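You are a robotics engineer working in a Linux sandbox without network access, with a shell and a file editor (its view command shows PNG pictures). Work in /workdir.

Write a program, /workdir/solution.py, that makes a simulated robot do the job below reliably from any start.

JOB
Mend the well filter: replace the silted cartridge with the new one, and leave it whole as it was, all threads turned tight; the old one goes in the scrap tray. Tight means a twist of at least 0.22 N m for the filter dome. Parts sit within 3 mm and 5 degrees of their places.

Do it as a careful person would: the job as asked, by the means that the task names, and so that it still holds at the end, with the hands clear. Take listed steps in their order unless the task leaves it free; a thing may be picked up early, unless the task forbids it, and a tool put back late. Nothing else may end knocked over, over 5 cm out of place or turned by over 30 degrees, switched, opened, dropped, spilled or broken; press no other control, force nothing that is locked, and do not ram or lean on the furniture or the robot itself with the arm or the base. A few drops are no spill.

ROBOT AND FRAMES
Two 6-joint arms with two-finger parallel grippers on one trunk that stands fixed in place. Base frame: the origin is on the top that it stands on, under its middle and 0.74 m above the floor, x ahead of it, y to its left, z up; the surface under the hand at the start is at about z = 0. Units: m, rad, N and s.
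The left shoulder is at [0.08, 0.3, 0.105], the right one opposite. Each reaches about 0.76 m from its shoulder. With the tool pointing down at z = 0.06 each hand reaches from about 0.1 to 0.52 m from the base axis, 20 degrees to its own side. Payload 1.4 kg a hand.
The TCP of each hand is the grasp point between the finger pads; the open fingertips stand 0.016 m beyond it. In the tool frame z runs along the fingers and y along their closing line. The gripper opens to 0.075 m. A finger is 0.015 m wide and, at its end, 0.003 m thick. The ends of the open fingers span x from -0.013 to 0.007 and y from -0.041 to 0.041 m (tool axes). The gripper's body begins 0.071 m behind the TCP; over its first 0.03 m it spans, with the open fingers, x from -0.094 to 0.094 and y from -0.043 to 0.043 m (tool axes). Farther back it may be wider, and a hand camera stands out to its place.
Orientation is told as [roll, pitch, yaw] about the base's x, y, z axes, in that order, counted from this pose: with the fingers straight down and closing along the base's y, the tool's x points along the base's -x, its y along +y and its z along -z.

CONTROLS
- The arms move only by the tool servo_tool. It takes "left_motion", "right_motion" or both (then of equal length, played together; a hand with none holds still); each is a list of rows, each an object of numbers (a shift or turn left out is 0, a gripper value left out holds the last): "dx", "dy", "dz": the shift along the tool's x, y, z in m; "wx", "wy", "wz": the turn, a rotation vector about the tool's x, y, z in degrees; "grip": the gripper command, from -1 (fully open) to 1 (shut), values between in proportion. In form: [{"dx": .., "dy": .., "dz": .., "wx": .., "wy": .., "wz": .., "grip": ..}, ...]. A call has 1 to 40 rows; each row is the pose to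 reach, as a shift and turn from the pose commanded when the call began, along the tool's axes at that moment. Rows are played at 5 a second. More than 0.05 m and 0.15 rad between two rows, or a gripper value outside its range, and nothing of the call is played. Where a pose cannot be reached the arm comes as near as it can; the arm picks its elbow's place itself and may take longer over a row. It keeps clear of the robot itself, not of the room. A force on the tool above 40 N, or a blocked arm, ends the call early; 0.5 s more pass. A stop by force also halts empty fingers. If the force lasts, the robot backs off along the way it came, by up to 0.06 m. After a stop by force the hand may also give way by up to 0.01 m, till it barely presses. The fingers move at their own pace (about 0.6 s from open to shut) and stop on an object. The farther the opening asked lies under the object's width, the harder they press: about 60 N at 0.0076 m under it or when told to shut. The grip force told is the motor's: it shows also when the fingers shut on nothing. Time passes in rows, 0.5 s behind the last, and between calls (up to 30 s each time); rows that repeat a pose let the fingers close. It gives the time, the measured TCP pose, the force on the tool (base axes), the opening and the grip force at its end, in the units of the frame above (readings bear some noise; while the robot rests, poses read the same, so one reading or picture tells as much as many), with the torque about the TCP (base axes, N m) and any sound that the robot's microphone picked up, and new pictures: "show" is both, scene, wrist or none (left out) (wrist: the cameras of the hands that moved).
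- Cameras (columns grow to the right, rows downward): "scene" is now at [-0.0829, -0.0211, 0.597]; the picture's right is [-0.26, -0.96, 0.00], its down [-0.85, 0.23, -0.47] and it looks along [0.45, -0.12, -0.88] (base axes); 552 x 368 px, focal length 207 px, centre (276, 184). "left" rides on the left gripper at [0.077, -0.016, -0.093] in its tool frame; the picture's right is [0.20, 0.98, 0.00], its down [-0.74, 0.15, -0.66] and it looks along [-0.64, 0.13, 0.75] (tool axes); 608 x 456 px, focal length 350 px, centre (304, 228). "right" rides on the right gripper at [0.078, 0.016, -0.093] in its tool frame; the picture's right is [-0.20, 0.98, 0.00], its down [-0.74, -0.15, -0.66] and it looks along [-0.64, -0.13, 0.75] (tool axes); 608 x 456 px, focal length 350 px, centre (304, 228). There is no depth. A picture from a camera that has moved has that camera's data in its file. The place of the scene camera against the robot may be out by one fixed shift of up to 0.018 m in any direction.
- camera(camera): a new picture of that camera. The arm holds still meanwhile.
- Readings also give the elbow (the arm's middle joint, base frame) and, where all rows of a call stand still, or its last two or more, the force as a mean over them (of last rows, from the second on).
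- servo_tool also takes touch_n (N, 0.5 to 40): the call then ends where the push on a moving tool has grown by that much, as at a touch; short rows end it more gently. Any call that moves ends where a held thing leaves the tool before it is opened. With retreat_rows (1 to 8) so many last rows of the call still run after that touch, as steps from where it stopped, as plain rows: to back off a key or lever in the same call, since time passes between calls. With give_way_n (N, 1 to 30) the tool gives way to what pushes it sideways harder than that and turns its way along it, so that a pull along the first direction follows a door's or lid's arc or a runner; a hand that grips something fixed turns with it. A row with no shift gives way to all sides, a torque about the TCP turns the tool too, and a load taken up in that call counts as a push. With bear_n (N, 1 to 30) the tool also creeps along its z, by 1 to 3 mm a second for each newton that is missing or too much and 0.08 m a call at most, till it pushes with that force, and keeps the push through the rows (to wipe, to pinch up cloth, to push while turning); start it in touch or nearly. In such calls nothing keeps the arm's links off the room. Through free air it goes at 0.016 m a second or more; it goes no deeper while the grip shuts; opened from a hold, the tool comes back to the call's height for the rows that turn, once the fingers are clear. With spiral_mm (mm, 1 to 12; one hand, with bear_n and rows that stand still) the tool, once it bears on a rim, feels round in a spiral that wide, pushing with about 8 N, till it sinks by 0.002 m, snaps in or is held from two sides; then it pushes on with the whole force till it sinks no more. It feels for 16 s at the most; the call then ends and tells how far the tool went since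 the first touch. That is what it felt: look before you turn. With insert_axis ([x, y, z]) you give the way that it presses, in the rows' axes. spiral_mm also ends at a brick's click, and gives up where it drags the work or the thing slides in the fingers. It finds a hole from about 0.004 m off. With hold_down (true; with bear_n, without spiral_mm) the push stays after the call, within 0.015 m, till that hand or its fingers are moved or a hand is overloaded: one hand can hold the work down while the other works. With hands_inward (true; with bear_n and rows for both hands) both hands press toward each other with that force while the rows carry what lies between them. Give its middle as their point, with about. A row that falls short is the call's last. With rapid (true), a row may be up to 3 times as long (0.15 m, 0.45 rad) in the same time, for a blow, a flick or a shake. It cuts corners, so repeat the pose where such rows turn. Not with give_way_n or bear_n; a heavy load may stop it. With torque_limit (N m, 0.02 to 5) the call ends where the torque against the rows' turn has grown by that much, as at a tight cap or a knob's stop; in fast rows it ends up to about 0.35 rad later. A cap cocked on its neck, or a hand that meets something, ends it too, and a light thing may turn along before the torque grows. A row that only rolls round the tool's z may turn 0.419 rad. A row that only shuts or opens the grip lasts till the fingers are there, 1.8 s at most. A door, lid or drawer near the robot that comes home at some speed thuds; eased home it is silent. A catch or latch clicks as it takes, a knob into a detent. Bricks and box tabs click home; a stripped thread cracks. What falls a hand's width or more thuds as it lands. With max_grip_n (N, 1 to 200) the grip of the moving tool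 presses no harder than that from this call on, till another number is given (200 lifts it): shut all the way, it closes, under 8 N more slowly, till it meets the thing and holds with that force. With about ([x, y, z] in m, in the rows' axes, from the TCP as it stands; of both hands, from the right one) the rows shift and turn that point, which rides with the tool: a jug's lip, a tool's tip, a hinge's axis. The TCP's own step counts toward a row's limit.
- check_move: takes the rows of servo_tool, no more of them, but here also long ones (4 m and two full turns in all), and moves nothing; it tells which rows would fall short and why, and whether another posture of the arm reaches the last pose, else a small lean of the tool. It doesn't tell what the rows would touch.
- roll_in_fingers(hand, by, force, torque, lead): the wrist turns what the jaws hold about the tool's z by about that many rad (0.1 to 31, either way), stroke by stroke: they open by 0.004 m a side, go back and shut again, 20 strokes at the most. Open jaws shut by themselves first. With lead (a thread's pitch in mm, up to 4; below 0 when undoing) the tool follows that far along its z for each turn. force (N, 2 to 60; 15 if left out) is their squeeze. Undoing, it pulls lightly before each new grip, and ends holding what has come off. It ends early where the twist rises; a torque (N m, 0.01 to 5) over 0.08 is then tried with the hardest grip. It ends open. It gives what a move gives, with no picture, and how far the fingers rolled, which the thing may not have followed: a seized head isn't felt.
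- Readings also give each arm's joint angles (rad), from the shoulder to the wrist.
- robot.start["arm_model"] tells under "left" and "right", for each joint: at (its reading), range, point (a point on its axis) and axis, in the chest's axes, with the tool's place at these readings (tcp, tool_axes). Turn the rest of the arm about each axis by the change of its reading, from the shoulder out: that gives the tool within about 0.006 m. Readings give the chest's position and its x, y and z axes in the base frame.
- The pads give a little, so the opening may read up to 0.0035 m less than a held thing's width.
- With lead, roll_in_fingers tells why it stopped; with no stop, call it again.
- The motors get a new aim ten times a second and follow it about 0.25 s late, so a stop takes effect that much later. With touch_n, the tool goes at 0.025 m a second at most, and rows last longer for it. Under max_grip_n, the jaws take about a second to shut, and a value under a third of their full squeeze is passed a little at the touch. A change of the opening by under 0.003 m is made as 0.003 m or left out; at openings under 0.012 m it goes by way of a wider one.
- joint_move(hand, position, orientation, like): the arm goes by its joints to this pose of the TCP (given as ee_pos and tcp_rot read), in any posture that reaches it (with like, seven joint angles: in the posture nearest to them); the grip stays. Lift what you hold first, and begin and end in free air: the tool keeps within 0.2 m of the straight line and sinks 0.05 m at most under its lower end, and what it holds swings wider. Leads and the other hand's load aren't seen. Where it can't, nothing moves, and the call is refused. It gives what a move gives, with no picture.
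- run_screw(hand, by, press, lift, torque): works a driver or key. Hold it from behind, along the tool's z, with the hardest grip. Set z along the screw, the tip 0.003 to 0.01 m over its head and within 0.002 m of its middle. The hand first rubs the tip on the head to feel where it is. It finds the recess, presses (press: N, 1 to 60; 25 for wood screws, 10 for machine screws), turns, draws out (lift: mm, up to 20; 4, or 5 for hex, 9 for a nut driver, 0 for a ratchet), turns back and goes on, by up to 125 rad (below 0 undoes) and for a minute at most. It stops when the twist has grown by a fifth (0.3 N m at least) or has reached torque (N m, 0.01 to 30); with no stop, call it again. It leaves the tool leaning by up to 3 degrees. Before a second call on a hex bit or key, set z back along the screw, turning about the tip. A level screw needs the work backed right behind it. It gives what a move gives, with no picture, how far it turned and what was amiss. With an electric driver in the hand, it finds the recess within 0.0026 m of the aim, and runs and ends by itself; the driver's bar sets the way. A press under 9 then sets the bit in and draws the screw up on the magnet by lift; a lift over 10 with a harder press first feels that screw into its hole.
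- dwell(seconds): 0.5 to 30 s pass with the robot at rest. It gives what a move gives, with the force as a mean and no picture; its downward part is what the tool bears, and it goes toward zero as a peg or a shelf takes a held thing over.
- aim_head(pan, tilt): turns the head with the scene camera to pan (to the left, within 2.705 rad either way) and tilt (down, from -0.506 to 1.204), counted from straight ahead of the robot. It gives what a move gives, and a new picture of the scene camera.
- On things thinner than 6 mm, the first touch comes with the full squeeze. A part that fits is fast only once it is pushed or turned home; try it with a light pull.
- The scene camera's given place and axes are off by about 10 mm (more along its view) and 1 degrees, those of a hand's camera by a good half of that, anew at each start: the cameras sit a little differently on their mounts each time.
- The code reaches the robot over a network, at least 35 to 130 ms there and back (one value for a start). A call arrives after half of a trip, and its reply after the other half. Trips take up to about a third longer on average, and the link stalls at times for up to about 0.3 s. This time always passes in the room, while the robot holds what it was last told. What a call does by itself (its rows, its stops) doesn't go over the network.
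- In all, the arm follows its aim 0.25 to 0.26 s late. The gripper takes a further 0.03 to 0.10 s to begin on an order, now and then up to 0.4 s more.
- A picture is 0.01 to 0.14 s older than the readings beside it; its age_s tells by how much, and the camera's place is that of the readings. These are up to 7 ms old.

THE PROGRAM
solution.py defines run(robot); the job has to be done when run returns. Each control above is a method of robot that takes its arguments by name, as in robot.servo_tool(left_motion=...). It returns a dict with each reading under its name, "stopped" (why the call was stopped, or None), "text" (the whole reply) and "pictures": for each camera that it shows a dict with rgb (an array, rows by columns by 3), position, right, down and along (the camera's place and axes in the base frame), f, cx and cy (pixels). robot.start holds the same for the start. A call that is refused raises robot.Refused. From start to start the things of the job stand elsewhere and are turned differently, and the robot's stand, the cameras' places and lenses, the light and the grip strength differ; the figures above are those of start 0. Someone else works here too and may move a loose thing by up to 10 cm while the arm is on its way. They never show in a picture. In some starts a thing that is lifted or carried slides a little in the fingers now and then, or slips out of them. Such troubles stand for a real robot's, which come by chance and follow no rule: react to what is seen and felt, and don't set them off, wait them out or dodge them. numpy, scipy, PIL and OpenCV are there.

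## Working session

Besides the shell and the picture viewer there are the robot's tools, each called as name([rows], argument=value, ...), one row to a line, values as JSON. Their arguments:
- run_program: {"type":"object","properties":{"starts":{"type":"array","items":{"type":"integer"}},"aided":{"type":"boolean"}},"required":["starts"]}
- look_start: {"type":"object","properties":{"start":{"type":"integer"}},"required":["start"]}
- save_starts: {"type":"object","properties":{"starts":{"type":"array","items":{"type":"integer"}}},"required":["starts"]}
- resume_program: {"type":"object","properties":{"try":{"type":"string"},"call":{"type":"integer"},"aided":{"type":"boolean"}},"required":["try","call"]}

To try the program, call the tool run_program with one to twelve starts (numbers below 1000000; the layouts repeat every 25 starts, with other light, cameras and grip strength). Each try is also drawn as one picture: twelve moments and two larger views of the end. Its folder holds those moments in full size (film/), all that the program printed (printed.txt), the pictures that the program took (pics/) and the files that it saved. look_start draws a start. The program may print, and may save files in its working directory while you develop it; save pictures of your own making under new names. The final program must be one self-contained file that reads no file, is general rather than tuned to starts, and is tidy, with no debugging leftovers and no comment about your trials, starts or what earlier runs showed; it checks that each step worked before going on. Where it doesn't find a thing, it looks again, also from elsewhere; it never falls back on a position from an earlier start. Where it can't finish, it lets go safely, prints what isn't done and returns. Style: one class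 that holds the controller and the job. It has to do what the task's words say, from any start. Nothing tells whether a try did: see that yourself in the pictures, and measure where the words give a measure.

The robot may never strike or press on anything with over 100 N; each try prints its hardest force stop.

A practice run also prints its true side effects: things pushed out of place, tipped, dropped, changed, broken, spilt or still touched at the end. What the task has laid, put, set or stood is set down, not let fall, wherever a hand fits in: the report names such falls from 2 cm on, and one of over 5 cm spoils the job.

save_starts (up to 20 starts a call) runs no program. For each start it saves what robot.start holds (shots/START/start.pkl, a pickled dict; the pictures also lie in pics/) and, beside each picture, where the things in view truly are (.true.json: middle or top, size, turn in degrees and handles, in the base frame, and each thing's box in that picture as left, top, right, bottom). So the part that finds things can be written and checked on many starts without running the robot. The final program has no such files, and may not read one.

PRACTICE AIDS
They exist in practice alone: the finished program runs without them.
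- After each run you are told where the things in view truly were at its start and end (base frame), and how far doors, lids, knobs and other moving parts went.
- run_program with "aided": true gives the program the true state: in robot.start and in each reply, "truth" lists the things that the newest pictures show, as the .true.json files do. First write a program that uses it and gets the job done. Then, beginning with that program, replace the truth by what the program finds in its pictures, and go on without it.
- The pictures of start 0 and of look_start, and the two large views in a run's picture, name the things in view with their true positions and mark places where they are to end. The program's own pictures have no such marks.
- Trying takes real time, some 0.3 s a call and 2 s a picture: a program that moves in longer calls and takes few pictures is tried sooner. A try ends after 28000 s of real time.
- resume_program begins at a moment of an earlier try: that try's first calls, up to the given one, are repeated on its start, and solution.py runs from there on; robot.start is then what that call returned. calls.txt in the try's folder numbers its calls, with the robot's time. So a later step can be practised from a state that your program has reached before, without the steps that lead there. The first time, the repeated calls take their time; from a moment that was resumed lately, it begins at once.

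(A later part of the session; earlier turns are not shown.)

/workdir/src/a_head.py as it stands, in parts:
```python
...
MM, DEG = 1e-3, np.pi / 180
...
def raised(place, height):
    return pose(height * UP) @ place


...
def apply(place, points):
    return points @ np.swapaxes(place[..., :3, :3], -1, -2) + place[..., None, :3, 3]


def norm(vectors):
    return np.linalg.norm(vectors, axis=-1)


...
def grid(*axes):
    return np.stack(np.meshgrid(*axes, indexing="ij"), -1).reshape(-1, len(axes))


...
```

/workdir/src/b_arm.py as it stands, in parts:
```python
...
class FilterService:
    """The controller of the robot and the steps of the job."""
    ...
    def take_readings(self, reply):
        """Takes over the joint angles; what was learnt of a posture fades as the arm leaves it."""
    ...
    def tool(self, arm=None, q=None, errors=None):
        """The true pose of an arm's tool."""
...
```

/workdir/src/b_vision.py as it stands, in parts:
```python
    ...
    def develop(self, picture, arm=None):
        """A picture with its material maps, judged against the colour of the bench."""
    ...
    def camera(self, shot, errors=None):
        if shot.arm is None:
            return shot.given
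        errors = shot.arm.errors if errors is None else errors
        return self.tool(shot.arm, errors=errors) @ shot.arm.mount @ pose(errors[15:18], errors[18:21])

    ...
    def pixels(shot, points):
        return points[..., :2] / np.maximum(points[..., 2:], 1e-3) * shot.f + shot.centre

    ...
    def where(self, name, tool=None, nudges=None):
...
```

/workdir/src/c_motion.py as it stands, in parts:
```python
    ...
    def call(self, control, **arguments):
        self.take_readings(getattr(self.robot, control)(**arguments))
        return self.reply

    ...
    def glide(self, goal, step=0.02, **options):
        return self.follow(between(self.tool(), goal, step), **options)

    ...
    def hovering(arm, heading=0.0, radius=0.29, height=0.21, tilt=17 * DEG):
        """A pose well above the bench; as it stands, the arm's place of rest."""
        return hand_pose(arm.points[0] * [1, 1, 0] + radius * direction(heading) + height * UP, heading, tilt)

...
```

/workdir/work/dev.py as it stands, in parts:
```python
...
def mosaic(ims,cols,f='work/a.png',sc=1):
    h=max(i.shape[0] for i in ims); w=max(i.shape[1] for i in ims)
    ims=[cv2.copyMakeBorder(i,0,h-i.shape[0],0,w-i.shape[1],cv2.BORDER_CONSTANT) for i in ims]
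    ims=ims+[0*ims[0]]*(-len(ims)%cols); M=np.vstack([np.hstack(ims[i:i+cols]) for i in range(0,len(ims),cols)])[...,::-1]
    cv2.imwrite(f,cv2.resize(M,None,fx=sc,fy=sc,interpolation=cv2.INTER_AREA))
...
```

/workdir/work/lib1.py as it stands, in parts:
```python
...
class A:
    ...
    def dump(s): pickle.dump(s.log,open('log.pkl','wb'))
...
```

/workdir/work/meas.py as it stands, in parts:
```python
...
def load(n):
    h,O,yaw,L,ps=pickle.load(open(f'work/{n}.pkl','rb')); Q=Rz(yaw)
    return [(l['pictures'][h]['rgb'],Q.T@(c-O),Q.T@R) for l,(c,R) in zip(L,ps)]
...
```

View /workdir/start0/pics/000_scene.png

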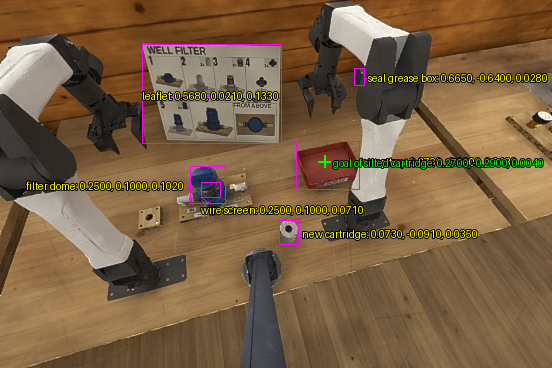

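```bash
cd /workdir && ls runs/017_start15/pics | grep png | tr '\n' ' '; cat work/mos.py work/dev.py; python work/mos.py work/m1.png 3 0.8 runs/017_start15/pics/{219,227,231,233,241,262}_left.png
```

```text
000_left.png 000_right.png 000_scene.png 003_scene.png 005_left.png 008_left.png 010_left.png 013_left.png 015_left.png 018_left.png 020_left.png 021_scene.png 025_left.png 035_left.png 045_left.png 055_left.png 069_left.png 083_left.png 093_left.png 105_left.png 118_left.png 126_left.png 135_left.png 137_left.png 150_left.png 152_left.png 160_left.png 167_left.png 170_left.png 183_left.png 185_left.png 192_left.png 198_left.png 200_left.png 216_left.png 219_left.png 227_left.png 231_left.png 234_left.png 250_left.png 252_left.png 260_left.png 265_left.png 267_left.png 275_left.png 284_left.png 291_left.png 297_left.png import sys,numpy as np
from PIL import Image,ImageDraw
out=sys.argv[1]; cols=int(sys.argv[2]); sc=float(sys.argv[3]); fs=sys.argv[4:]
ims=[Image.open(f).convert('RGB') for f in fs]
w=int(max(i.width for i in ims)*sc);h=int(max(i.height for i in ims)*sc)
M=Image.new('RGB',(w*cols,h*((len(ims)+cols-1)//cols)))
for k,(i,f) in enumerate(zip(ims,fs)):
    i=i.resize((int(i.width*sc),int(i.height*sc)),Image.LANCZOS); ImageDraw.Draw(i).text((3,3),f.split('/')[-1],fill=(255,255,0))
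    M.paste(i,(w*(k%cols),h*(k//cols)))
M.save(out)
import pickle,json,glob,time,sys,os
src=''.join(open(f).read() for f in sorted(glob.glob('/workdir/src/*.py')))
exec(compile(src,'src','exec'))
np.set_printoptions(suppress=True,linewidth=170,precision=3)
def shot_start(s):
    st=pickle.load(open(f'shots/{s}/start.pkl','rb'))
    T={t['name']:t for f in glob.glob(f'shots/{s}/pics/*.true.json') for t in json.load(open(f))['things']}
    return st,T
def mosaic(ims,cols,f='work/a.png',sc=1):
    h=max(i.shape[0] for i in ims); w=max(i.shape[1] for i in ims)
    ims=[cv2.copyMakeBorder(i,0,h-i.shape[0],0,w-i.shape[1],cv2.BORDER_CONSTANT) for i in ims]
    ims=ims+[0*ims[0]]*(-len(ims)%cols); M=np.vstack([np.hstack(ims[i:i+cols]) for i in range(0,len(ims),cols)])[...,::-1]
    cv2.imwrite(f,cv2.resize(M,None,fx=sc,fy=sc,interpolation=cv2.INTER_AREA))
def draw(v,shot,name,place,im,col=(255,0,0),sc=1):
    _,px,_=v.project(shot,SHAPES[name],(np.linalg.inv(v.camera(shot))@place)[None])
    for p in px[0]:
        if abs(p).max()<3000: cv2.circle(im,((p+0.5)*sc-0.5).round().astype(int),0 if sc==1 else 1,col,-1)
FIXED=np.array([1e-5]*6)
def replay(n):
    """service, log entries and true camera poses (board frame) of a multi-view run"""
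    h,O,yaw,L,ps=pickle.load(open(f'work/ba_{n}.pkl','rb')); s=int(n.split('start')[1]) if 'start' in n else 0
    st,_=shot_start(s%25); v=FilterService(Record(start=st)); v.arm=[a for a in v.arms if a.side==h][0]
    v.frame=np.linalg.inv(upright(O,yaw)); v.note('filter',np.eye(4))
    C=[v.frame@framed(c,R.T) for c,R in ps]
    v.arm.mount=np.linalg.inv(v.reading(L[0],h))@framed(L[0]['pictures'][h]['position'],[L[0]['pictures'][h][a] for a in('right','down','along')])
    return v,L,C
def zoom(v,shot,rgb,names,centre,half=110,sc=4):
    view=np.linalg.inv(v.camera(shot)); m=v.pixels(shot,apply(view,np.array([centre]))[0]); o=m-half
    im=cv2.warpAffine(rgb,np.array([[sc,0,-o[0]*sc],[0,sc,-o[1]*sc]]),(2*half*sc,)*2,flags=cv2.INTER_CUBIC); im=(255*(im/255.)**0.7).astype(np.uint8)
    B=[(n,view@v.where(n)) for n in v.things]+[('finger',view@v.tool(shot.arm)@f) for f in v.fingers(shot.arm)]
    for n,p in B:
        if n not in names: continue
        seen,px,_=[a[0] for a in v.project(shot,SHAPES[n],p[None])]
        for u in (px[v.in_sight(shot,seen,px,B)]-o)*sc: cv2.circle(im,u.round().astype(int),1,(255,0,0),-1)
    return imTraceback (most recent call last):
  File "/workdir/work/mos.py", line 4, in <module>
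    ims=[Image.open(f).convert('RGB') for f in fs]
         ~~~~~~~~~~^^^
    fp = builtins.open(filename, "rb")
FileNotFoundError: [Errno 2] No such file or directory: 'runs/017_start15/pics/233_left.png'
```

View /workdir/work/m1.png

```text
The path /workdir/work/m1.png does not exist. Please provide a valid path.
```

```bash
cd /workdir && head -12 runs/017_start15/calls.txt | cut -c1-150; wc -l runs/017_start15/calls.txt; python - <<'E'
import pickle,glob
L=None
import re
src=open('work/dev.py').read(); exec(src)
L=pickle.load(open('runs/017_start15/looks.pkl','rb'))
print(sorted(L))
print([f.split('/')[-1] for f in sorted(glob.glob('runs/017_start15/pics/*left.png'))][1:])
E
cat runs/017_start15/pics/250_left.json | head -c 600
```

```text
1 2.0 s servo_tool
2 4.0 s servo_tool
3 5.1 s aim_head
4 8.9 s servo_tool
5 9.0 s camera
6 12.6 s servo_tool
7 12.7 s camera
8 15.2 s servo_tool
9 15.3 s camera
10 19.5 s servo_tool
11 19.6 s camera
12 22.9 s servo_tool
263 runs/017_start15/calls.txt
[5, 7, 9, 11, 13, 15, 17, 21, 29, 37, 45, 56, 67, 75, 85, 97, 104, 112, 114, 125, 127, 134, 141, 143, 155, 157, 164, 169, 171, 186, 188, 196, 200, 202, 217, 219, 227, 231, 233, 241, 249, 256, 262]
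['005_left.png', '008_left.png', '010_left.png', '013_left.png', '015_left.png', '018_left.png', '020_left.png', '025_left.png', '035_left.png', '045_left.png', '055_left.png', '069_left.png', '083_left.png', '093_left.png', '105_left.png', '118_left.png', '126_left.png', '135_left.png', '137_left.png', '150_left.png', '152_left.png', '160_left.png', '167_left.png', '170_left.png', '183_left.png', '185_left.png', '192_left.png', '198_left.png', '200_left.png', '216_left.png', '219_left.png', '227_left.png', '231_left.png', '234_left.png', '250_left.png', '252_left.png', '260_left.png', '265_left.png', '267_left.png', '275_left.png', '284_left.png', '291_left.png', '297_left.png']
{"position": [0.2725, 0.2933, 0.2336], "right": [-0.2539, 0.9672, 0.0039], "down": [0.6611, 0.1706, 0.7307], "along": [0.7061, 0.1882, -0.6827], "f": 349.8, "cx": 304.0, "cy": 228.0, "age_s": 0.024}
```

```bash
cd /workdir && python work/mos.py work/m1.png 3 0.8 runs/017_start15/pics/{252,260,265,267,275,297}_left.png
```

```text
(no output)
```

View /workdir/work/m1.png

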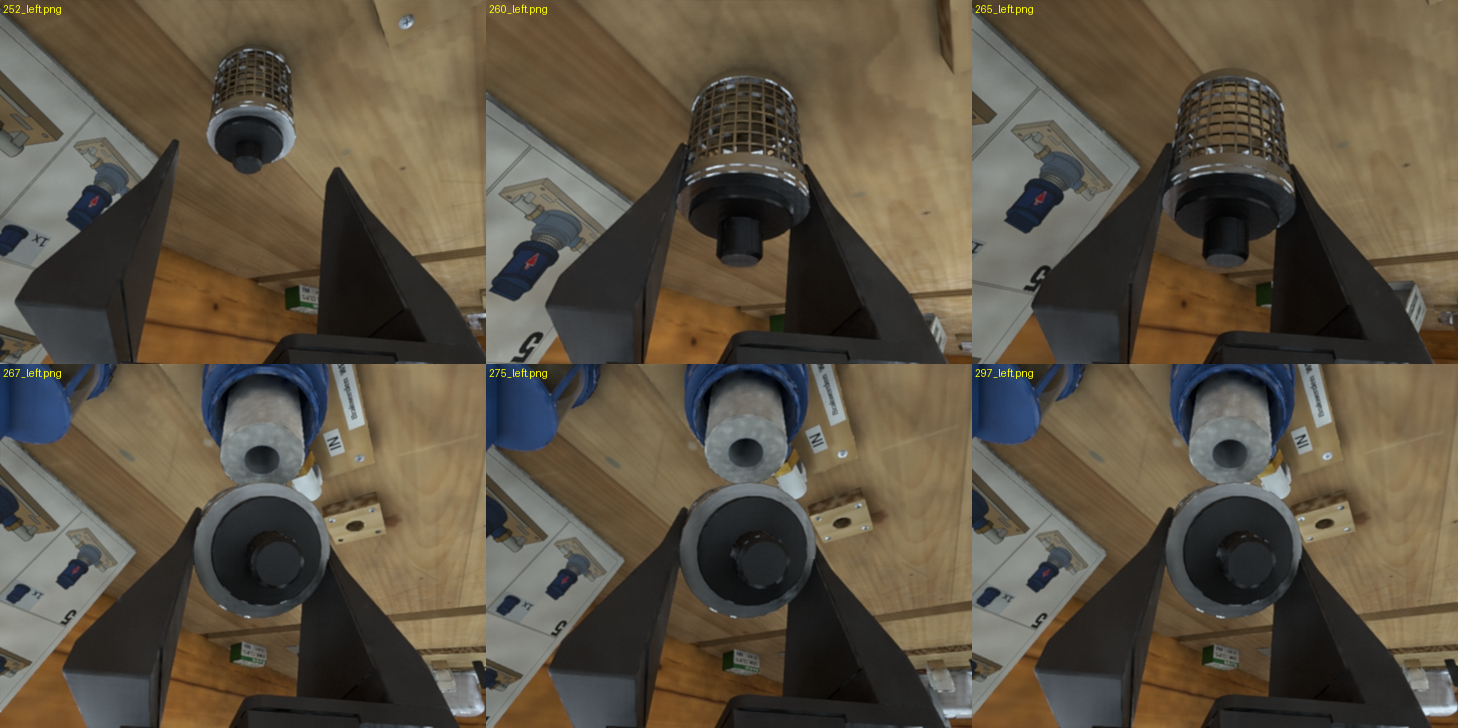

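```bash
cd /workdir && cat > work/t30.py <<'E'
exec(open('work/dev.py').read())
from PIL import Image
def load_looks(run):
    L=pickle.load(open(f'runs/{run}/looks.pkl','rb'))
    fs=[f for f in sorted(glob.glob(f'runs/{run}/pics/*.png')) if not f.endswith('scene.png') and '/000_' not in f]
    assert len(fs)==len(L),(len(fs),len(L))
    return {n:(L[n],f) for n,f in zip(sorted(L),fs)}
def revive(entry):
    blob,f=entry; d=pickle.loads(blob); v=FilterService.__new__(FilterService)
    v.arms,v.things,v.pivot=d['arms'],d['things'],d['pivot']; v.arm=[a for a in v.arms if a.side==d['side']][0]
    pic=json.load(open(f[:-4]+'.json')); pic['rgb']=np.array(Image.open(f).convert('RGB'))
    return v,v.develop(pic,v.arm),d['truth'],pic
E
cat > work/t31.py <<'E'
exec(open('work/t30.py').read())
L=load_looks('017_start15'); ims=[]
for n in (219,227,231):
    v,shot,tr,pic=revive(L[n]); C=v.camera(shot); print(n,C[:3,3],pic['position'],pic['age_s'],tr['screen'])
    g=grid(np.linspace(0.7,0.35,500),np.linspace(0.45,0.1,500),[0]); px=v.pixels(shot,apply(np.linalg.inv(C),g)).reshape(500,500,2).astype(np.float32)
    ims.append(cv2.remap(pic['rgb'],px[...,0],px[...,1],cv2.INTER_LINEAR))
mosaic(ims,3)
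E
python work/t31.py; sed -n 222,236p runs/017_start15/calls.txt
```

```text
219 [0.411 0.255 0.181] [0.4291, 0.2648, 0.1864] 0.029 (array([0.545, 0.272, 0.031]), 0, np.float64(-2.1955363819801534))
227 [0.443 0.253 0.119] [0.461, 0.2627, 0.1246] 0.028 (array([0.546, 0.271, 0.032]), 0, np.float64(-2.1955363819801534))
231 [0.442 0.253 0.144] [0.4606, 0.263, 0.1503] 0.031 (array([0.554, 0.271, 0.072]), 4, np.float64(-2.1955363819801534))
222 358.5 s servo_tool
223 359.2 s servo_tool
224 360.1 s servo_tool
225 360.8 s servo_tool
226 362.8 s servo_tool
227 362.9 s camera
228 364.1 s servo_tool
229 365.4 s servo_tool
230 366.9 s servo_tool
231 367.0 s camera
232 372.2 s servo_tool
233 372.3 s camera
234 373.3 s servo_tool
235 374.1 s servo_tool
236 374.9 s servo_tool
```

View /workdir/work/a.png

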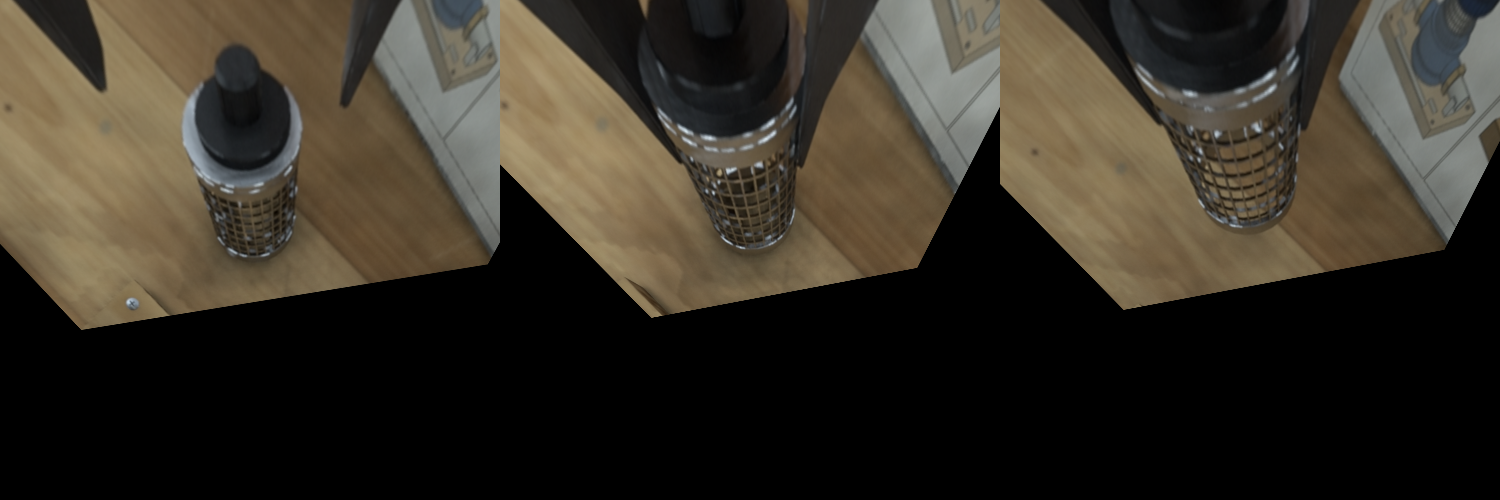

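```bash
cd /workdir && cp solution.py work/solution_017.py && cat > solution.py <<'E'
import pickle, numpy as np
def show(tag,r):
    t={x['name']:x for x in r.get('truth',[]) if 'centre' in x}; s=t.get('wire screen')
    print(tag,round(r['clock'],1),np.round(np.array(r['left_ee_pos'])*1e3,1),np.round(np.degrees(r['left_tcp_rot']),1),r['left_ft_force'],r['left_grip_width'],s and (np.round(np.array(s['centre'])*1e3).astype(int).tolist(),s.get('tilt')),r['stopped'])
def run(robot):
    M={m[1]:m[5] for m in pickle.load(open('/workdir/runs/017_start15/moves.pkl','rb'))}
    show('start',robot.start)
    show('230',robot.servo_tool(**M[230],show='wrist'))
    for k in range(5): show('dw',robot.servo_tool(left_motion=[{'dx':0}],show='wrist'))
    for r in M[232]['left_motion']: print({k:round(v,3) for k,v in r.items()})
E
echo
```

```text
(no output)
```

resume_program(try="017_start15", call=229, aided=true)

```text
start 15: the program ran to its end; ended at 371 s after 6 calls; force stops 0; side effects: wf screen is still touched; picture: runs/018_start15/film.png
truly, at the start (base frame, m): new cartridge middle [0.319, 0.386, 0.035], turned 40.0 degrees; wire screen middle [0.389, 0.318, 0.071], turned -135.0 degrees; sealing bung middle [0.389, 0.318, 0.106], turned -135.0 degrees; filter dome middle [0.389, 0.318, 0.102], turned -135.0 degrees; silted cartridge middle [0.389, 0.318, 0.063], turned -135.0 degrees; scrap top [0.214, 0.1, 0.004], turned 126.0 degrees; scrap tray middle [0.214, 0.1, 0.018], turned 126.0 degrees; leaflet middle [0.569, 0.02, 0.133], turned -148.0 degrees
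truly, at the end (base frame, m): new cartridge middle [0.389, 0.318, 0.063], turned 54.0 degrees; wire screen middle [0.554, 0.277, 0.056], turned -125.0 degrees; sealing bung middle [0.554, 0.276, 0.091], turned -125.0 degrees; filter dome middle [0.407, 0.168, 0.049], turned -21.0 degrees; silted cartridge middle [0.207, 0.1, 0.039], turned 168.0 degrees; leaflet middle [0.569, 0.02, 0.133], turned -148.0 degrees; scrap tray middle [0.214, 0.1, 0.018], turned 126.0 degrees
start 365.4 [556.9 277.5  62.8] [  1.2 -12.2  -1.9] [-0.2, -0.1, -2.9] 0.0558 ([557, 276, 44], 0) None
230 366.9 [557.6 277.1  76.1] [  1.2 -12.6  -1.9] [2.5, 0.1, -1.4] 0.0558 ([570, 276, 75], 4) None
dw 367.7 [556.3 277.4  75.9] [  1.2 -12.3  -1.9] [3.6, -0.1, 0.4] 0.0558 ([554, 277, 56], 0) None
dw 368.6 [556.2 277.4  75.8] [  1.2 -12.3  -1.9] [4.6, -0.8, -0.4] 0.0558 ([554, 277, 56], 0) None
dw 369.4 [556.2 277.4  75.8] [  1.2 -12.3  -1.9] [3.8, 0.7, 0.0] 0.0558 ([554, 277, 56], 0) None
dw 370.2 [556.1 277.4  75.8] [  1.2 -12.3  -1.9] [3.9, -0.3, -1.0] 0.0558 ([554, 277, 56], 0) None
dw 371.0 [556.1 277.4  75.8] [  1.2 -12.3  -1.9] [3.2, 0.0, 0.4] 0.0558 ([554, 277, 56], 0) None
{'dx': -0.007, 'dy': 0.0, 'dz': -0.016, 'wx': 0.097, 'wy': -3.203, 'wz': -0.085}
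{'dx': -0.01, 'dy': 0.001, 'dz': -0.033, 'wx': 0.165, 'wy': -5.506, 'wz': -0.145}
{'dx': -0.014, 'dy': 0.001, 'dz': -0.05, 'wx': 0.233, 'wy': -7.81, 'wz': -0.204}
{'dx': -0.018, 'dy': 0.001, 'dz': -0.068, 'wx': 0.311, 'wy': -10.414, 'wz': -0.273}
{'dx': -0.018, 'dy': 0.002, 'dz': -0.085, 'wx': 0.348, 'wy': -11.718, 'wz': -0.307}
{'dx': -0.021, 'dy': 0.002, 'dz': -0.101, 'wx': 0.417, 'wy': -14.023, 'wz': -0.368}
{'dx': -0.004, 'dy': 0.009, 'dz': -0.104, 'wx': 0.133, 'wy': -11.725, 'wz': -0.911}
{'dx': 0.021, 'dy': 0.015, 'dz': -0.109, 'wx': -0.159, 'wy': -6.823, 'wz': -1.403}
{'dx': 0.042, 'dy': 0.02, 'dz': -0.114, 'wx': -0.359, 'wy': -4.14, 'wz': -1.96}
{'dx': 0.062, 'dy': 0.025, 'dz': -0.119, 'wx': -0.519, 'wy': -1.644, 'wz': -2.529}
{'dx': 0.079, 'dy': 0.03, 'dz': -0.122, 'wx': -0.649, 'wy': -0.921, 'wz': -3.14}
{'dx': 0.1, 'dy': 0.034, 'dz': -0.126, 'wx': -0.786, 'wy': -0.925, 'wz': -3.763}
{'dx': 0.121, 'dy': 0.037, 'dz': -0.13, 'wx': -0.924, 'wy': -0.93, 'wz': -4.386}
{'dx': 0.142, 'dy': 0.04, 'dz': -0.134, 'wx': -1.062, 'wy': -0.935, 'wz': -5.008}
{'dx': 0.146, 'dy': 0.04, 'dz': -0.114, 'wx': -1.062, 'wy': -0.934, 'wz': -5.008}
{'dx': 0.146, 'dy': 0.04, 'dz': -0.114, 'wx': -1.062, 'wy': -0.934, 'wz': -5.008}
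```

```bash
cd /workdir && cat > solution.py <<'E'
import pickle, numpy as np
def show(tag,r):
    t={x['name']:x for x in r.get('truth',[]) if 'centre' in x}; s=t.get('wire screen')
    print(tag,*([round(r['clock'],1),np.round(np.array(r['left_ee_pos'])*1e3,1),np.round(np.degrees(r['left_tcp_rot']),1),r['left_ft_force'],r['left_grip_width']] if 'clock' in r else r['pictures']['left']['position']),s and (np.round(np.array(s['centre'])*1e3).astype(int).tolist(),s.get('tilt')))
def run(robot):
    M={m[1]:m[5] for m in pickle.load(open('/workdir/runs/017_start15/moves.pkl','rb'))}
    show('start',robot.start)
    r=robot.servo_tool(**M[230]); show('230',r); print(r['text'][-400:]); print(M[230])
    for k in range(8): show('cam',robot.camera(camera='left'))
    rows=M[232]['left_motion']
    show('232a',robot.servo_tool(left_motion=rows[:6]))
    for k in range(4): show('cam',robot.camera(camera='left'))
E
echo
```

```text
(no output)
```

resume_program(try="017_start15", call=229, aided=true)

```text
start 15: the program ran to its end; ended at 370 s after 14 calls; force stops 0; side effects: wf screen is still touched; picture: runs/019_start15/film.png
truly, at the start (base frame, m): new cartridge middle [0.319, 0.386, 0.035], turned 40.0 degrees; wire screen middle [0.389, 0.318, 0.071], turned -135.0 degrees; sealing bung middle [0.389, 0.318, 0.106], turned -135.0 degrees; filter dome middle [0.389, 0.318, 0.102], turned -135.0 degrees; silted cartridge middle [0.389, 0.318, 0.063], turned -135.0 degrees; scrap top [0.214, 0.1, 0.004], turned 126.0 degrees; scrap tray middle [0.214, 0.1, 0.018], turned 126.0 degrees; leaflet middle [0.569, 0.02, 0.133], turned -148.0 degrees
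truly, at the end (base frame, m): new cartridge middle [0.389, 0.318, 0.063], turned 54.0 degrees; wire screen middle [0.561, 0.276, 0.162], turned -124.0 degrees; sealing bung middle [0.553, 0.276, 0.197], turned -124.0 degrees; filter dome middle [0.407, 0.168, 0.049], turned -21.0 degrees; silted cartridge middle [0.207, 0.1, 0.039], turned 168.0 degrees; leaflet middle [0.569, 0.02, 0.133], turned -148.0 degrees; scrap tray middle [0.214, 0.1, 0.018], turned 126.0 degrees
start 365.4 [556.9 277.5  62.8] [  1.2 -12.2  -1.9] [-0.2, -0.1, -2.9] 0.0558 ([557, 276, 44], 0)
230 366.9 [557.6 277.1  76.1] [  1.2 -12.6  -1.9] [2.5, 0.1, -1.4] 0.0558 ([570, 276, 75], 4)
.1, 0.6]
right_moment: [-0.02, -0.02, 0.03]
right_grip_width: 0.075
right_finger_force: 0.1
right_joint angles: [-0.003, 0.014, 0.0, 1.463, 1.365, 1.566, -0.009]
right_elbow: [0.0841, -0.2999, 0.3689]
left joints allow a turn about the tool's z of: [2.094, -2.094]
chest position: [0.0001, -0.0001, 0.105]
chest axes: [[1.0, 0.0, 0.0], [0.0, 1.0, 0.0], [0.0, 0.0, 1.0]]
head pan, tilt: [0.757, 0.911]
{'left_motion': [{'dx': -0.0004673560634271823, 'dy': 8.371169374588039e-05, 'dz': -0.002662234185649509, 'wx': 0.0005096759930193176, 'wy': -0.026866226376389076, 'wz': -0.0022840945955086836}, {'dx': -0.0009258287617722738, 'dy': 0.00016743026206539335, 'dz': -0.005322163649763172, 'wx': 0.0010173969735094905, 'wy': -0.05378030907904241, 'wz': -0.004586542844407195}, {'dx': -0.0013706279535887766, 'dy': 0.0002509698096227475, 'dz': -0.007979105786138516, 'wx': 0.0015251063520061935, 'wy': -0.08076003940205004, 'wz': -0.006908628607641439}, {'dx': -0.0017909259898085672, 'dy': 0.0003354932650385667, 'dz': -0.010628928170200357, 'wx': 0.0020383626894382766, 'wy': -0.10779767338878149, 'wz': -0.009215126431944606}]}
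cam 0.4613 0.2626 0.1513 ([568, 276, 74], 4)
cam 0.4611 0.2626 0.1513 ([566, 276, 71], 3)
cam 0.4608 0.2627 0.1513 ([564, 276, 68], 3)
cam 0.4608 0.2627 0.1514 ([561, 276, 65], 2)
cam 0.4604 0.2626 0.1511 ([554, 277, 56], 0)
cam 0.4603 0.2627 0.1511 ([554, 277, 56], 0)
cam 0.4603 0.2627 0.1511 ([554, 277, 56], 0)
cam 0.4603 0.2627 0.1511 ([554, 277, 56], 0)
232a 369.8 [556.7 277.4 175.4] [  1.  -25.6  -1.8] [1.3, 0.9, -2.0] 0.0558 ([561, 276, 161], 14)
cam 0.4458 0.2635 0.228 ([561, 276, 162], 14)
cam 0.4458 0.2635 0.2281 ([561, 276, 162], 14)
cam 0.4457 0.2635 0.2281 ([561, 276, 162], 14)
cam 0.4457 0.2635 0.2281 ([561, 276, 162], 14)
```

```bash
cd /workdir && cat > solution.py <<'E'
import pickle, numpy as np
from scipy.spatial.transform import Rotation as R
def show(tag,r):
    t={x['name']:x for x in r.get('truth',[]) if 'centre' in x}; s=t.get('wire screen')
    print(tag,*([round(r['clock'],1),np.round(np.array(r['left_ee_pos'])*1e3,1),np.round(np.degrees(r['left_tcp_rot']),1),r['left_ft_force'],r['left_grip_width'],r['left_finger_force']] if 'clock' in r else r['pictures']['left']['position']),s and (np.round(np.array(s['centre'])*1e3).astype(int).tolist(),s.get('tilt')))
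def P(r):
    T=np.eye(4); T[:3,3]=r['dx'],r['dy'],r['dz']; T[:3,:3]=R.from_rotvec(np.radians([r['wx'],r['wy'],r['wz']])).as_matrix(); return T
def row(T): return dict(zip('dx dy dz wx wy wz'.split(),np.r_[T[:3,3],np.degrees(R.from_matrix(T[:3,:3]).as_rotvec())].tolist()))
def run(robot):
    M={m[1]:m[5] for m in pickle.load(open('/workdir/runs/017_start15/moves.pkl','rb'))}
    r=robot.servo_tool(**M[230]); show('230',r)
    Ps=[np.eye(4)]+[P(r) for r in M[232]['left_motion']]
    for k in range(0,16,2):
        show(k,robot.servo_tool(left_motion=[row(np.linalg.inv(Ps[k])@p) for p in Ps[k+1:k+3]],show='wrist'))
    for k in range(12): show('dw',robot.servo_tool(left_motion=[{'dx':0.02*(-1)**k}]*3,show='wrist'))
E
echo
```

```text
(no output)
```

resume_program(try="017_start15", call=229, aided=true)

```text
start 15: the program ran to its end; ended at 390 s after 21 calls; force stops 0; side effects: wf screen is still touched; picture: runs/020_start15/film.png
truly, at the start (base frame, m): new cartridge middle [0.319, 0.386, 0.035], turned 40.0 degrees; wire screen middle [0.389, 0.318, 0.071], turned -135.0 degrees; sealing bung middle [0.389, 0.318, 0.106], turned -135.0 degrees; filter dome middle [0.389, 0.318, 0.102], turned -135.0 degrees; silted cartridge middle [0.389, 0.318, 0.063], turned -135.0 degrees; scrap top [0.214, 0.1, 0.004], turned 126.0 degrees; scrap tray middle [0.214, 0.1, 0.018], turned 126.0 degrees; leaflet middle [0.569, 0.02, 0.133], turned -148.0 degrees
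truly, at the end (base frame, m): new cartridge middle [0.389, 0.318, 0.063], turned 54.0 degrees; wire screen middle [0.393, 0.319, 0.144], turned -119.0 degrees; sealing bung middle [0.392, 0.319, 0.179], turned -119.0 degrees; filter dome middle [0.407, 0.168, 0.049], turned -21.0 degrees; silted cartridge middle [0.207, 0.1, 0.039], turned 168.0 degrees; scrap tray middle [0.214, 0.1, 0.018], turned 126.0 degrees; leaflet middle [0.569, 0.02, 0.133], turned -148.0 degrees
230 366.9 [557.6 277.1  76.1] [  1.2 -12.6  -1.9] [2.5, 0.1, -1.4] 0.0558 46.7 ([570, 276, 75], 4)
0 368.1 [557.2 278.2 107.7] [  1.2 -16.4  -1.8] [-2.2, 0.3, -2.9] 0.0558 46.9 ([556, 277, 89], 4)
2 369.1 [561.4 277.7 144.8] [  1.1 -22.2  -1.8] [0.7, -1.0, -3.8] 0.0558 46.7 ([564, 276, 128], 10)
4 370.2 [555.9 277.6 178.9] [  1.  -26.2  -1.8] [-8.6, 0.5, -4.6] 0.0558 47.0 ([559, 277, 162], 14)
6 371.3 [517.1 290.7 175.6] [  1.1 -19.3  -0.5] [-2.1, -0.3, -4.2] 0.0558 47.1 ([515, 289, 148], 5)
8 372.3 [471.1 301.5 175.7] [  1.3 -13.5   0.9] [1.8, -0.4, -1.9] 0.0558 47.3 ([473, 300, 156], 1)
10 373.4 [427.8 313.1 180.7] [  1.3 -11.9   2.5] [10.2, -0.3, 3.7] 0.0558 47.1 ([432, 312, 164], 0)
12 374.4 [384.5 317.8 180. ] [  1.4 -11.8   3.6] [5.6, -1.0, 2.0] 0.0558 47.1 ([388, 317, 163], 0)
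14 375.4 [385.3 319.  159.8] [  1.3 -12.2   3.8] [7.7, -1.1, 2.9] 0.0558 46.5 ([389, 319, 143], 0)
dw 376.6 [366.6 317.6 155.1] [  1.3 -12.4   3.7] [6.4, -0.1, 4.3] 0.0558 47.1 ([370, 318, 139], 1)
dw 377.8 [387.3 319.2 158.3] [  1.3 -13.4   3.8] [-7.2, -1.3, -4.6] 0.0558 46.4 ([392, 319, 143], 2)
dw 379.0 [366.4 318.3 153.7] [  1.3 -12.4   3.9] [4.6, -0.4, 1.3] 0.0558 46.9 ([370, 318, 137], 1)
dw 380.2 [387.8 317.7 159.6] [  1.3 -13.6   3.6] [-6.6, 0.6, -5.0] 0.0558 47.2 ([392, 319, 144], 2)
dw 381.5 [365.9 317.3 153.9] [  1.3 -12.4   3.7] [6.0, 0.3, 2.9] 0.0558 47.1 ([370, 318, 137], 1)
dw 382.7 [387.6 318.8 158.9] [  1.3 -13.6   3.8] [-7.0, 0.0, -3.9] 0.0558 46.8 ([392, 319, 143], 2)
dw 383.9 [365.1 317.1 154.1] [  1.3 -12.4   3.6] [6.1, 0.9, 2.6] 0.0558 46.2 ([369, 318, 137], 1)
dw 385.1 [387.4 318.9 158.3] [  1.3 -13.5   3.8] [-6.0, -1.0, -4.6] 0.0558 47.4 ([392, 319, 143], 2)
dw 386.3 [366.  317.4 153.4] [  1.3 -12.4   3.7] [6.3, 0.0, 1.7] 0.0558 46.8 ([370, 318, 137], 1)
dw 387.5 [388.1 319.3 158.4] [  1.3 -13.6   3.8] [-6.2, -1.6, -5.3] 0.0558 47.2 ([392, 319, 143], 2)
dw 388.7 [365.6 318.3 154.1] [  1.3 -12.4   3.9] [5.6, -0.8, 3.0] 0.0558 46.9 ([370, 318, 138], 1)
dw 389.9 [388.5 319.5 159.7] [  1.3 -13.6   3.9] [-6.3, -0.9, -4.7] 0.0558 46.1 ([393, 319, 144], 2)
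```

```bash
cd /workdir && cat > work/t32.py <<'E'
import re,sys,glob,numpy as np
np.set_printoptions(suppress=True,precision=0,linewidth=200)
for f in sorted(glob.glob(sys.argv[1]+'/log.txt')):
    seq=[];name=None
    def flush():
        if seq: print(f.split('/')[1],name,' '.join(f"{n}:{d[0]:.0f},{d[1]:.0f},{d[2]:.0f}" + (f"t{t}" if t>2 else '') for n,d,t in seq))
        seq.clear()
    for l in open(f):
        m=re.match(r'(\d+)\s+t=\d+ . n=\d+.*?\[([^\]]+)\] yaw (-?\d+) tilt ([\d.]+).*\[(dome|scre|old |new ) \[([^\]]+)\] t(\d+)\]',l)
        if 'LET_GO' in l: flush()
        if m:
            T=np.array(m[2].split(),float); o=np.array(m[6].split(),float); y=np.radians(float(m[3])); d=o-T
            d=np.array([d[0]*np.cos(y)+d[1]*np.sin(y),-d[0]*np.sin(y)+d[1]*np.cos(y),d[2]])
            if not seq: d0=d
            name=m[5]
            if not seq or np.linalg.norm(d-d0-seq[-1][1])>3: seq.append((m[1],d-d0,int(m[7])))
    flush()
E
python work/t32.py 'runs/01[67]_*'
```

```text
016_start0 dome 91:0,0,0
016_start0 scre 109:0,0,0 122:2,-0,28 129:-1,2,29t7
016_start0 old  139:0,0,0 178:3,1,-1 183:11,0,0
016_start1 dome 98:0,0,0
016_start1 scre 112:0,0,0 129:0,0,29
016_start1 old  146:0,0,0 161:4,0,-1
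017_start0 dome 89:0,0,0
017_start0 scre 107:0,0,0 122:-1,2,30
017_start0 old  138:0,0,0 176:-2,1,-7 181:6,-2,-9
017_start0 new  191:0,0,0 206:-4,2,6
017_start0 scre 245:0,0,0 272:-2,1,2
017_start0 scre 277:0,0,0
017_start1 dome 86:0,0,0
017_start1 scre 102:0,0,0 118:1,-1,29
017_start1 old  135:0,0,0 151:-1,-1,-4 157:-2,3,-2
017_start1 new  175:0,0,0 194:1,-3,-1
017_start1 scre 202:0,0,0 217:-2,2,3
017_start1 dome 232:0,0,0 246:1,0,-31
017_start1 dome 261:0,0,0
017_start10 dome 92:0,0,0 100:3,-2,-5
017_start10 scre 108:0,0,0 124:-2,2,34 133:-2,5,33
017_start10 old  137:0,0,0 153:0,-3,-4 158:-2,-8,-5
017_start10 new  167:0,0,0 182:2,3,0
017_start10 scre 195:0,0,0 211:-0,3,2 217:1,-0,3
017_start10 dome 225:0,0,0 238:4,-3,-27 241:1,-1,-27 250:1,-0,-31
017_start10 dome 269:0,0,0
017_start15 dome 105:0,0,0
017_start15 scre 121:0,0,0 135:0,2,28
017_start15 old  151:0,0,0 165:0,-1,-6 173:-1,-3,-7
017_start15 new  181:0,0,0 197:3,1,2
017_start15 scre 213:0,0,0 228:2,-2,4 230:11,-2,20t4 232:12,-2,6t47 234:15,0,11t45
017_start7 dome 88:0,0,0 96:-4,2,-2
017_start7 scre 102:0,0,0 116:3,-2,30
017_start7 old  131:0,0,0 146:-2,-0,-4 154:1,4,-4
017_start7 new  176:0,0,0 190:-2,-4,-1
017_start7 scre 203:0,0,0
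017_start7 dome 237:0,0,0 252:2,1,-26 260:5,-1,-26
017_start7 dome 267:0,0,0
```

```bash
cd /workdir && cat > solution.py <<'E'
import pickle, numpy as np
from scipy.spatial.transform import Rotation as R
np.set_printoptions(suppress=True,linewidth=200)
out=[]
def show(tag,r):
    t={x['name']:x for x in r.get('truth',[]) if 'centre' in x}; s=t.get('wire screen')
    d=np.round((np.array(s['centre'])-r['left_ee_pos'])*1e3).astype(int)
    out.append((tag,r['clock'],r['left_ee_pos'],r['left_joint angles'],d,s.get('tilt'),r['left_ft_force']))
    return f"{d[0]},{d[1]},{d[2]}t{s.get('tilt')}"
def run(robot):
    M={m[1]:m[5] for m in pickle.load(open('/workdir/runs/017_start15/moves.pkl','rb'))}
    r=robot.servo_tool(**M[230]); print(show('230',r))
    robot.servo_tool(left_motion=[{'dz':-0.03},{'dz':-0.05,'wy':-7}])
    for name in 'far','near':
        for mv in ([{'dz':0.003*(k+1)} for k in range(4)],[{'dx':0.025},{'dx':0.05}],[{'dy':0.02}]):
            L=[]
            for k in range(16):
                L.append(show(name,robot.servo_tool(left_motion=[{a:b*(-1)**k for a,b in x.items()} for x in mv])))
            print(name,round(out[-1][1]),' '.join(L))
        if name=='far': robot.servo_tool(left_motion=[{'dz':-0.02,'dx':0.02},{'dz':-0.05,'dx':0.05},{'dz':-0.07,'dx':0.09},{'dz':-0.08,'dx':0.13}])
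    pickle.dump(out,open('out.pkl','wb'))
E
echo
```

```text
(no output)
```

resume_program(try="017_start15", call=229, aided=true)

```text
start 15: the program ran to its end; ended at 474 s after 99 calls; force stops 0; side effects: wf screen is still touched; picture: runs/021_start15/film.png
truly, at the start (base frame, m): new cartridge middle [0.319, 0.386, 0.035], turned 40.0 degrees; wire screen middle [0.389, 0.318, 0.071], turned -135.0 degrees; sealing bung middle [0.389, 0.318, 0.106], turned -135.0 degrees; filter dome middle [0.389, 0.318, 0.102], turned -135.0 degrees; silted cartridge middle [0.389, 0.318, 0.063], turned -135.0 degrees; scrap top [0.214, 0.1, 0.004], turned 126.0 degrees; scrap tray middle [0.214, 0.1, 0.018], turned 126.0 degrees; leaflet middle [0.569, 0.02, 0.133], turned -148.0 degrees
truly, at the end (base frame, m): new cartridge middle [0.388, 0.318, 0.063], turned 41.0 degrees; wire screen middle [0.417, 0.279, 0.121], turned -134.0 degrees; sealing bung middle [0.401, 0.281, 0.152], turned -140.0 degrees; filter dome middle [0.407, 0.168, 0.049], turned -21.0 degrees; silted cartridge middle [0.207, 0.1, 0.039], turned 168.0 degrees; scrap tray middle [0.214, 0.1, 0.018], turned 126.0 degrees; leaflet middle [0.569, 0.02, 0.133], turned -148.0 degrees
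12,-1,-1t4
far 390 -1,-1,-20t1 -2,-1,-20t0 0,-2,-18t0 2,-2,-15t2 -1,-2,-18t1 5,-1,-10t3 -9,0,-29t3 7,-1,-8t3 -7,0,-26t2 -1,-1,-19t0 1,-2,-18t0 1,-1,-18t1 0,-1,-18t0 -1,-1,-19t0 1,-2,-18t0 -1,-1,-20t1
far 407 -31,-1,-46t2 1,-2,-21t2 -21,1,-35t3 12,-2,-4t1 -10,-1,-23t5 11,-1,-3t0 -7,1,-24t5 14,-1,1t2 -3,1,-20t5 15,-2,3t1 -7,-1,-26t6 14,-2,1t2 -3,-1,-19t4 19,-1,10t1 -2,1,-13t3 12,-2,-1t1
far 421 14,0,2t1 7,-2,-6t1 -3,0,-19t4 -2,0,-18t3 -8,1,-27t5 -3,0,-19t3 -3,1,-20t3 -3,0,-19t3 -2,1,-18t3 -2,-1,-18t3 -2,0,-19t4 -1,-1,-19t3 -2,0,-19t3 0,-1,-13t2 -3,1,-19t3 -3,-1,-21t3
near 444 6,-3,-17t24 10,-3,-13t25 10,-3,-13t24 10,-3,-14t25 10,-2,-13t24 11,-3,-13t25 10,-3,-13t24 10,-3,-13t25 11,-2,-13t24 11,-2,-13t25 10,-2,-13t24 10,-2,-13t25 10,-3,-13t25 11,-3,-13t25 10,-2,-13t24 10,-2,-13t25
near 461 10,-3,-13t25 11,-3,-12t26 11,-4,-13t25 10,-2,-13t26 10,-3,-13t25 11,-4,-13t26 10,-4,-13t25 11,-3,-13t26 10,-4,-13t25 10,-3,-12t26 10,-3,-13t24 11,-3,-12t26 10,-4,-13t25 11,-3,-12t26 10,-4,-13t25 11,-4,-12t26
near 474 11,-2,-12t25 10,-2,-12t25 10,-1,-12t25 11,-2,-13t25 11,-2,-13t25 11,-3,-12t25 11,-2,-12t25 10,-2,-12t25 11,-1,-12t25 11,-2,-12t25 10,-2,-12t25 11,-2,-13t25 11,-1,-13t25 11,-2,-13t25 11,-2,-13t25 11,-2,-13t25
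```

```bash
cd /workdir && python - <<'E'
import pickle,numpy as np
np.set_printoptions(suppress=True,linewidth=200,precision=2)
o=pickle.load(open('runs/021_start15/out.pkl','rb'))
for x in o[:3]+o[15:24]+o[48:51]: print(round(x[1],1),np.array(x[2]),np.degrees(x[3]).round(1),x[4],x[5],x[6])
E
cat > solution.py <<'E'
import pickle, numpy as np
def tr(r):
    t={x['name']:x for x in r.get('truth',[]) if 'centre' in x}; s=t.get('wire screen'); return np.array(s['centre']),s.get('tilt')
def run(robot):
    M={m[1]:m[5] for m in pickle.load(open('/workdir/runs/017_start15/moves.pkl','rb'))}
    robot.servo_tool(**M[230])
    robot.servo_tool(left_motion=[{'dz':-0.03},{'dz':-0.05,'wy':-7}])
    for k in range(2):
        s=(-1)**k
        r=robot.servo_tool(left_motion=[{'dx':0.025*s},{'dx':0.05*s}]); p=np.array(r['left_ee_pos']); t0=r['clock']
        L=[tr(r)]+[tr(robot.camera(camera='left')) for _ in range(30)]
        r=robot.dwell(seconds=0.5)
        print(round(r['clock']-t0,1),np.round((r['left_ee_pos']-p)*1e3),' '.join(f"{(c-p)[0]*1e3:.0f},{(c-p)[2]*1e3:.0f}t{t}" for c,t in L))
E
echo
```

```text
366.9 [0.56 0.28 0.08] [ 3.  62.8  0.  18.9 85.7 91.5  1.1] [12 -1 -1] 4 [2.5, 0.1, -1.4]
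369.1 [0.55 0.28 0.07] [ 3.  58.7  0.  27.5 82.3 91.5  1.1] [ -1  -1 -20] 1 [0.9, 0.4, 0.3]
370.5 [0.55 0.28 0.08] [ 3.  59.3  0.  24.4 84.  91.5  1.1] [ -2  -1 -20] 0 [9.5, -1.3, 1.5]
389.0 [0.55 0.28 0.07] [ 2.9 57.4  0.  29.8 81.1 91.5  1.1] [  1  -2 -18] 0 [-12.0, -0.2, -2.8]
390.4 [0.55 0.28 0.08] [ 2.9 59.3  0.  24.3 84.  91.5  1.1] [ -1  -1 -20] 1 [8.2, 0.2, -0.3]
391.5 [0.5  0.28 0.08] [ 2.9 37.   0.  65.4 64.  90.6  1.4] [-31  -1 -46] 2 [1.0, -0.5, 3.7]
392.5 [0.56 0.28 0.09] [ 2.8 59.3  0.  23.  82.6 91.1  1.3] [  1  -2 -21] 2 [-2.7, 0.4, -0.3]
393.5 [0.49 0.28 0.08] [ 3.1 37.7  0.  63.7 67.7 91.2  1.4] [-21   1 -35] 3 [4.5, -0.3, 7.7]
394.7 [0.55 0.28 0.08] [ 2.9 61.3  0.  20.9 85.8 91.2  1.4] [12 -2 -4] 1 [7.0, 0.1, -1.1]
395.7 [0.49 0.28 0.07] [ 3.  37.7  0.  65.3 66.4 91.2  1.4] [-10  -1 -23] 5 [6.7, -1.0, 0.8]
396.8 [0.55 0.28 0.08] [ 3.1 57.2  0.  28.7 81.1 91.2  1.4] [11 -1 -3] 0 [5.2, -0.4, -0.6]
397.8 [0.49 0.28 0.07] [ 3.2 36.9  0.  66.6 65.7 91.3  1.4] [ -7   1 -24] 5 [4.1, 0.4, 0.6]
420.6 [0.55 0.28 0.09] [ 3.  57.9  0.  26.3 83.2 91.3  0.6] [ -3  -1 -21] 3 [2.8, -0.3, 0.5]
423.5 [0.41 0.28 0.12] [ 3.7 15.1  0.  87.1 65.  90.9  2.1] [  6  -3 -17] 24 [-6.6, 0.8, -4.2]
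424.9 [0.41 0.28 0.13] [ 3.8 15.   0.  84.8 67.7 91.3  2.1] [ 10  -3 -13] 25 [-0.6, 0.3, -3.6]
```

resume_program(try="017_start15", call=229, aided=true)

```text
start 15: the program ran to its end; ended at 378 s after 66 calls; force stops 0; side effects: wf screen is still touched; picture: runs/022_start15/film.png
truly, at the start (base frame, m): new cartridge middle [0.319, 0.386, 0.035], turned 40.0 degrees; wire screen middle [0.389, 0.318, 0.071], turned -135.0 degrees; sealing bung middle [0.389, 0.318, 0.106], turned -135.0 degrees; filter dome middle [0.389, 0.318, 0.102], turned -135.0 degrees; silted cartridge middle [0.389, 0.318, 0.063], turned -135.0 degrees; scrap top [0.214, 0.1, 0.004], turned 126.0 degrees; scrap tray middle [0.214, 0.1, 0.018], turned 126.0 degrees; leaflet middle [0.569, 0.02, 0.133], turned -148.0 degrees
truly, at the end (base frame, m): new cartridge middle [0.389, 0.318, 0.063], turned 54.0 degrees; wire screen middle [0.548, 0.274, 0.062], turned -125.0 degrees; sealing bung middle [0.543, 0.275, 0.097], turned -126.0 degrees; filter dome middle [0.407, 0.168, 0.049], turned -21.0 degrees; silted cartridge middle [0.207, 0.1, 0.039], turned 168.0 degrees; leaflet middle [0.569, 0.02, 0.133], turned -148.0 degrees; scrap tray middle [0.214, 0.1, 0.018], turned 126.0 degrees
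4.2 [-4.  1. -5.] -33,-49t3 -33,-49t3 -33,-49t3 -34,-50t1 -34,-50t1 -34,-50t1 -34,-50t1 -34,-50t1 -34,-50t1 -33,-50t1 -31,-50t1 -28,-47t0 -25,-45t1 -22,-42t1 -19,-40t2 -16,-37t2 -14,-34t3 -11,-32t4 -8,-29t4 -5,-26t5 -3,-24t5 0,-21t6 0,-21t6 0,-21t6 0,-21t6 0,-21t6 0,-21t6 0,-21t6 0,-21t6 0,-21t6 0,-21t6
4.2 [-12.   1.  -3.] 19,3t11 15,3t11 13,3t10 11,5t10 10,7t10 9,9t11 9,12t11 10,14t12 11,16t12 12,14t12 10,11t12 9,8t11 7,6t11 6,3t10 3,-2t9 1,-5t9 -1,-8t8 -3,-10t8 -5,-13t7 -8,-16t6 -10,-19t6 -12,-21t5 -12,-22t5 -12,-22t5 -12,-22t5 -12,-22t5 -12,-22t5 -12,-22t5 -12,-22t5 -12,-22t5 -12,-22t5
```

```bash
cd /workdir && cat src/*.py > solution.py && cat >> solution.py <<'E'
import pickle
np.set_printoptions(suppress=True,linewidth=200,precision=0)
def run(robot):
    d=pickle.loads(pickle.load(open('/workdir/runs/017_start15/looks.pkl','rb'))[227]); v=FilterService.__new__(FilterService)
    v.robot=robot; v.arms,v.things,v.pivot=d['arms'],d['things'],d['pivot']; v.arm=a=v.arms[0]
    v.take_readings(robot.start); a.aim=[m[3] for m in pickle.load(open('/workdir/runs/017_start15/moves.pkl','rb')) if m[1]==230][0]
    def err():
        s=[x for x in v.reply['truth'] if x['name']=='wire screen'][0]; c=apply(v.where('screen'),np.array([[0,0,.0305]]))[0]
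        return np.array(s['centre'])-c
    e0=err()
    v.glide(raised(v.tool(),0.03),0.005)
    H=lambda r,z=0.17:v.hovering(a,-5*DEG,r,z,25*DEG)
    v.glide(H(0.49),0.005,lean=25*DEG); v.call('dwell',seconds=3)
    for r in (0.49,0.47,0.45,0.43,0.41,0.39,0.36,0.33):
        L=[]
        for k in range(8):
            v.glide(H(r-0.04*(k%2)),0.021); e=(err()-e0)*1e3; L.append(f"{a.q[2]/DEG:.0f}:{e[0]:.0f},{e[2]:.0f}")
        print(r,' '.join(L)); v.call('dwell',seconds=2)
E
echo
```

```text
(no output)
```

resume_program(try="017_start15", call=229, aided=true)

```text
start 15: the program ran to its end; ended at 465 s after 75 calls; force stops 0; side effects: wf screen is still touched; picture: runs/023_start15/film.png
truly, at the start (base frame, m): new cartridge middle [0.319, 0.386, 0.035], turned 40.0 degrees; wire screen middle [0.389, 0.318, 0.071], turned -135.0 degrees; sealing bung middle [0.389, 0.318, 0.106], turned -135.0 degrees; filter dome middle [0.389, 0.318, 0.102], turned -135.0 degrees; silted cartridge middle [0.389, 0.318, 0.063], turned -135.0 degrees; scrap top [0.214, 0.1, 0.004], turned 126.0 degrees; scrap tray middle [0.214, 0.1, 0.018], turned 126.0 degrees; leaflet middle [0.569, 0.02, 0.133], turned -148.0 degrees
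truly, at the end (base frame, m): new cartridge middle [0.389, 0.318, 0.063], turned 54.0 degrees; wire screen middle [0.368, 0.277, 0.15], turned -127.0 degrees; sealing bung middle [0.363, 0.276, 0.185], turned -127.0 degrees; filter dome middle [0.407, 0.168, 0.049], turned -21.0 degrees; silted cartridge middle [0.207, 0.1, 0.039], turned 168.0 degrees; scrap tray middle [0.214, 0.1, 0.018], turned 126.0 degrees; leaflet middle [0.569, 0.02, 0.133], turned -148.0 degrees
0.49 30:2,2 46:-4,-11 29:9,16 47:-6,-14 27:12,23 45:-5,-15 32:3,3 43:3,2
0.47 28:9,18 55:-6,-14 29:10,18 54:-4,-9 29:11,21 53:-2,-9 27:12,22 55:0,-6
0.45 46:3,3 61:4,2 44:4,4 66:4,3 46:4,4 64:4,3 45:4,4 64:4,3
0.43 56:4,3 72:4,3 55:4,3 73:4,3 54:3,4 72:4,3 56:3,3 73:3,3
0.41 65:4,4 77:4,3 66:4,4 77:3,3 65:3,4 78:3,3 65:3,4 78:4,2
0.39 72:4,4 84:4,3 72:3,4 83:4,4 72:3,4 83:4,3 72:4,4 84:4,3
0.36 81:4,4 91:3,4 81:3,4 92:4,3 81:4,3 91:3,3 81:4,4 91:3,3
0.33 89:4,4 98:4,4 90:3,4 97:4,4 89:3,3 98:4,3 90:4,4 98:4,3
```

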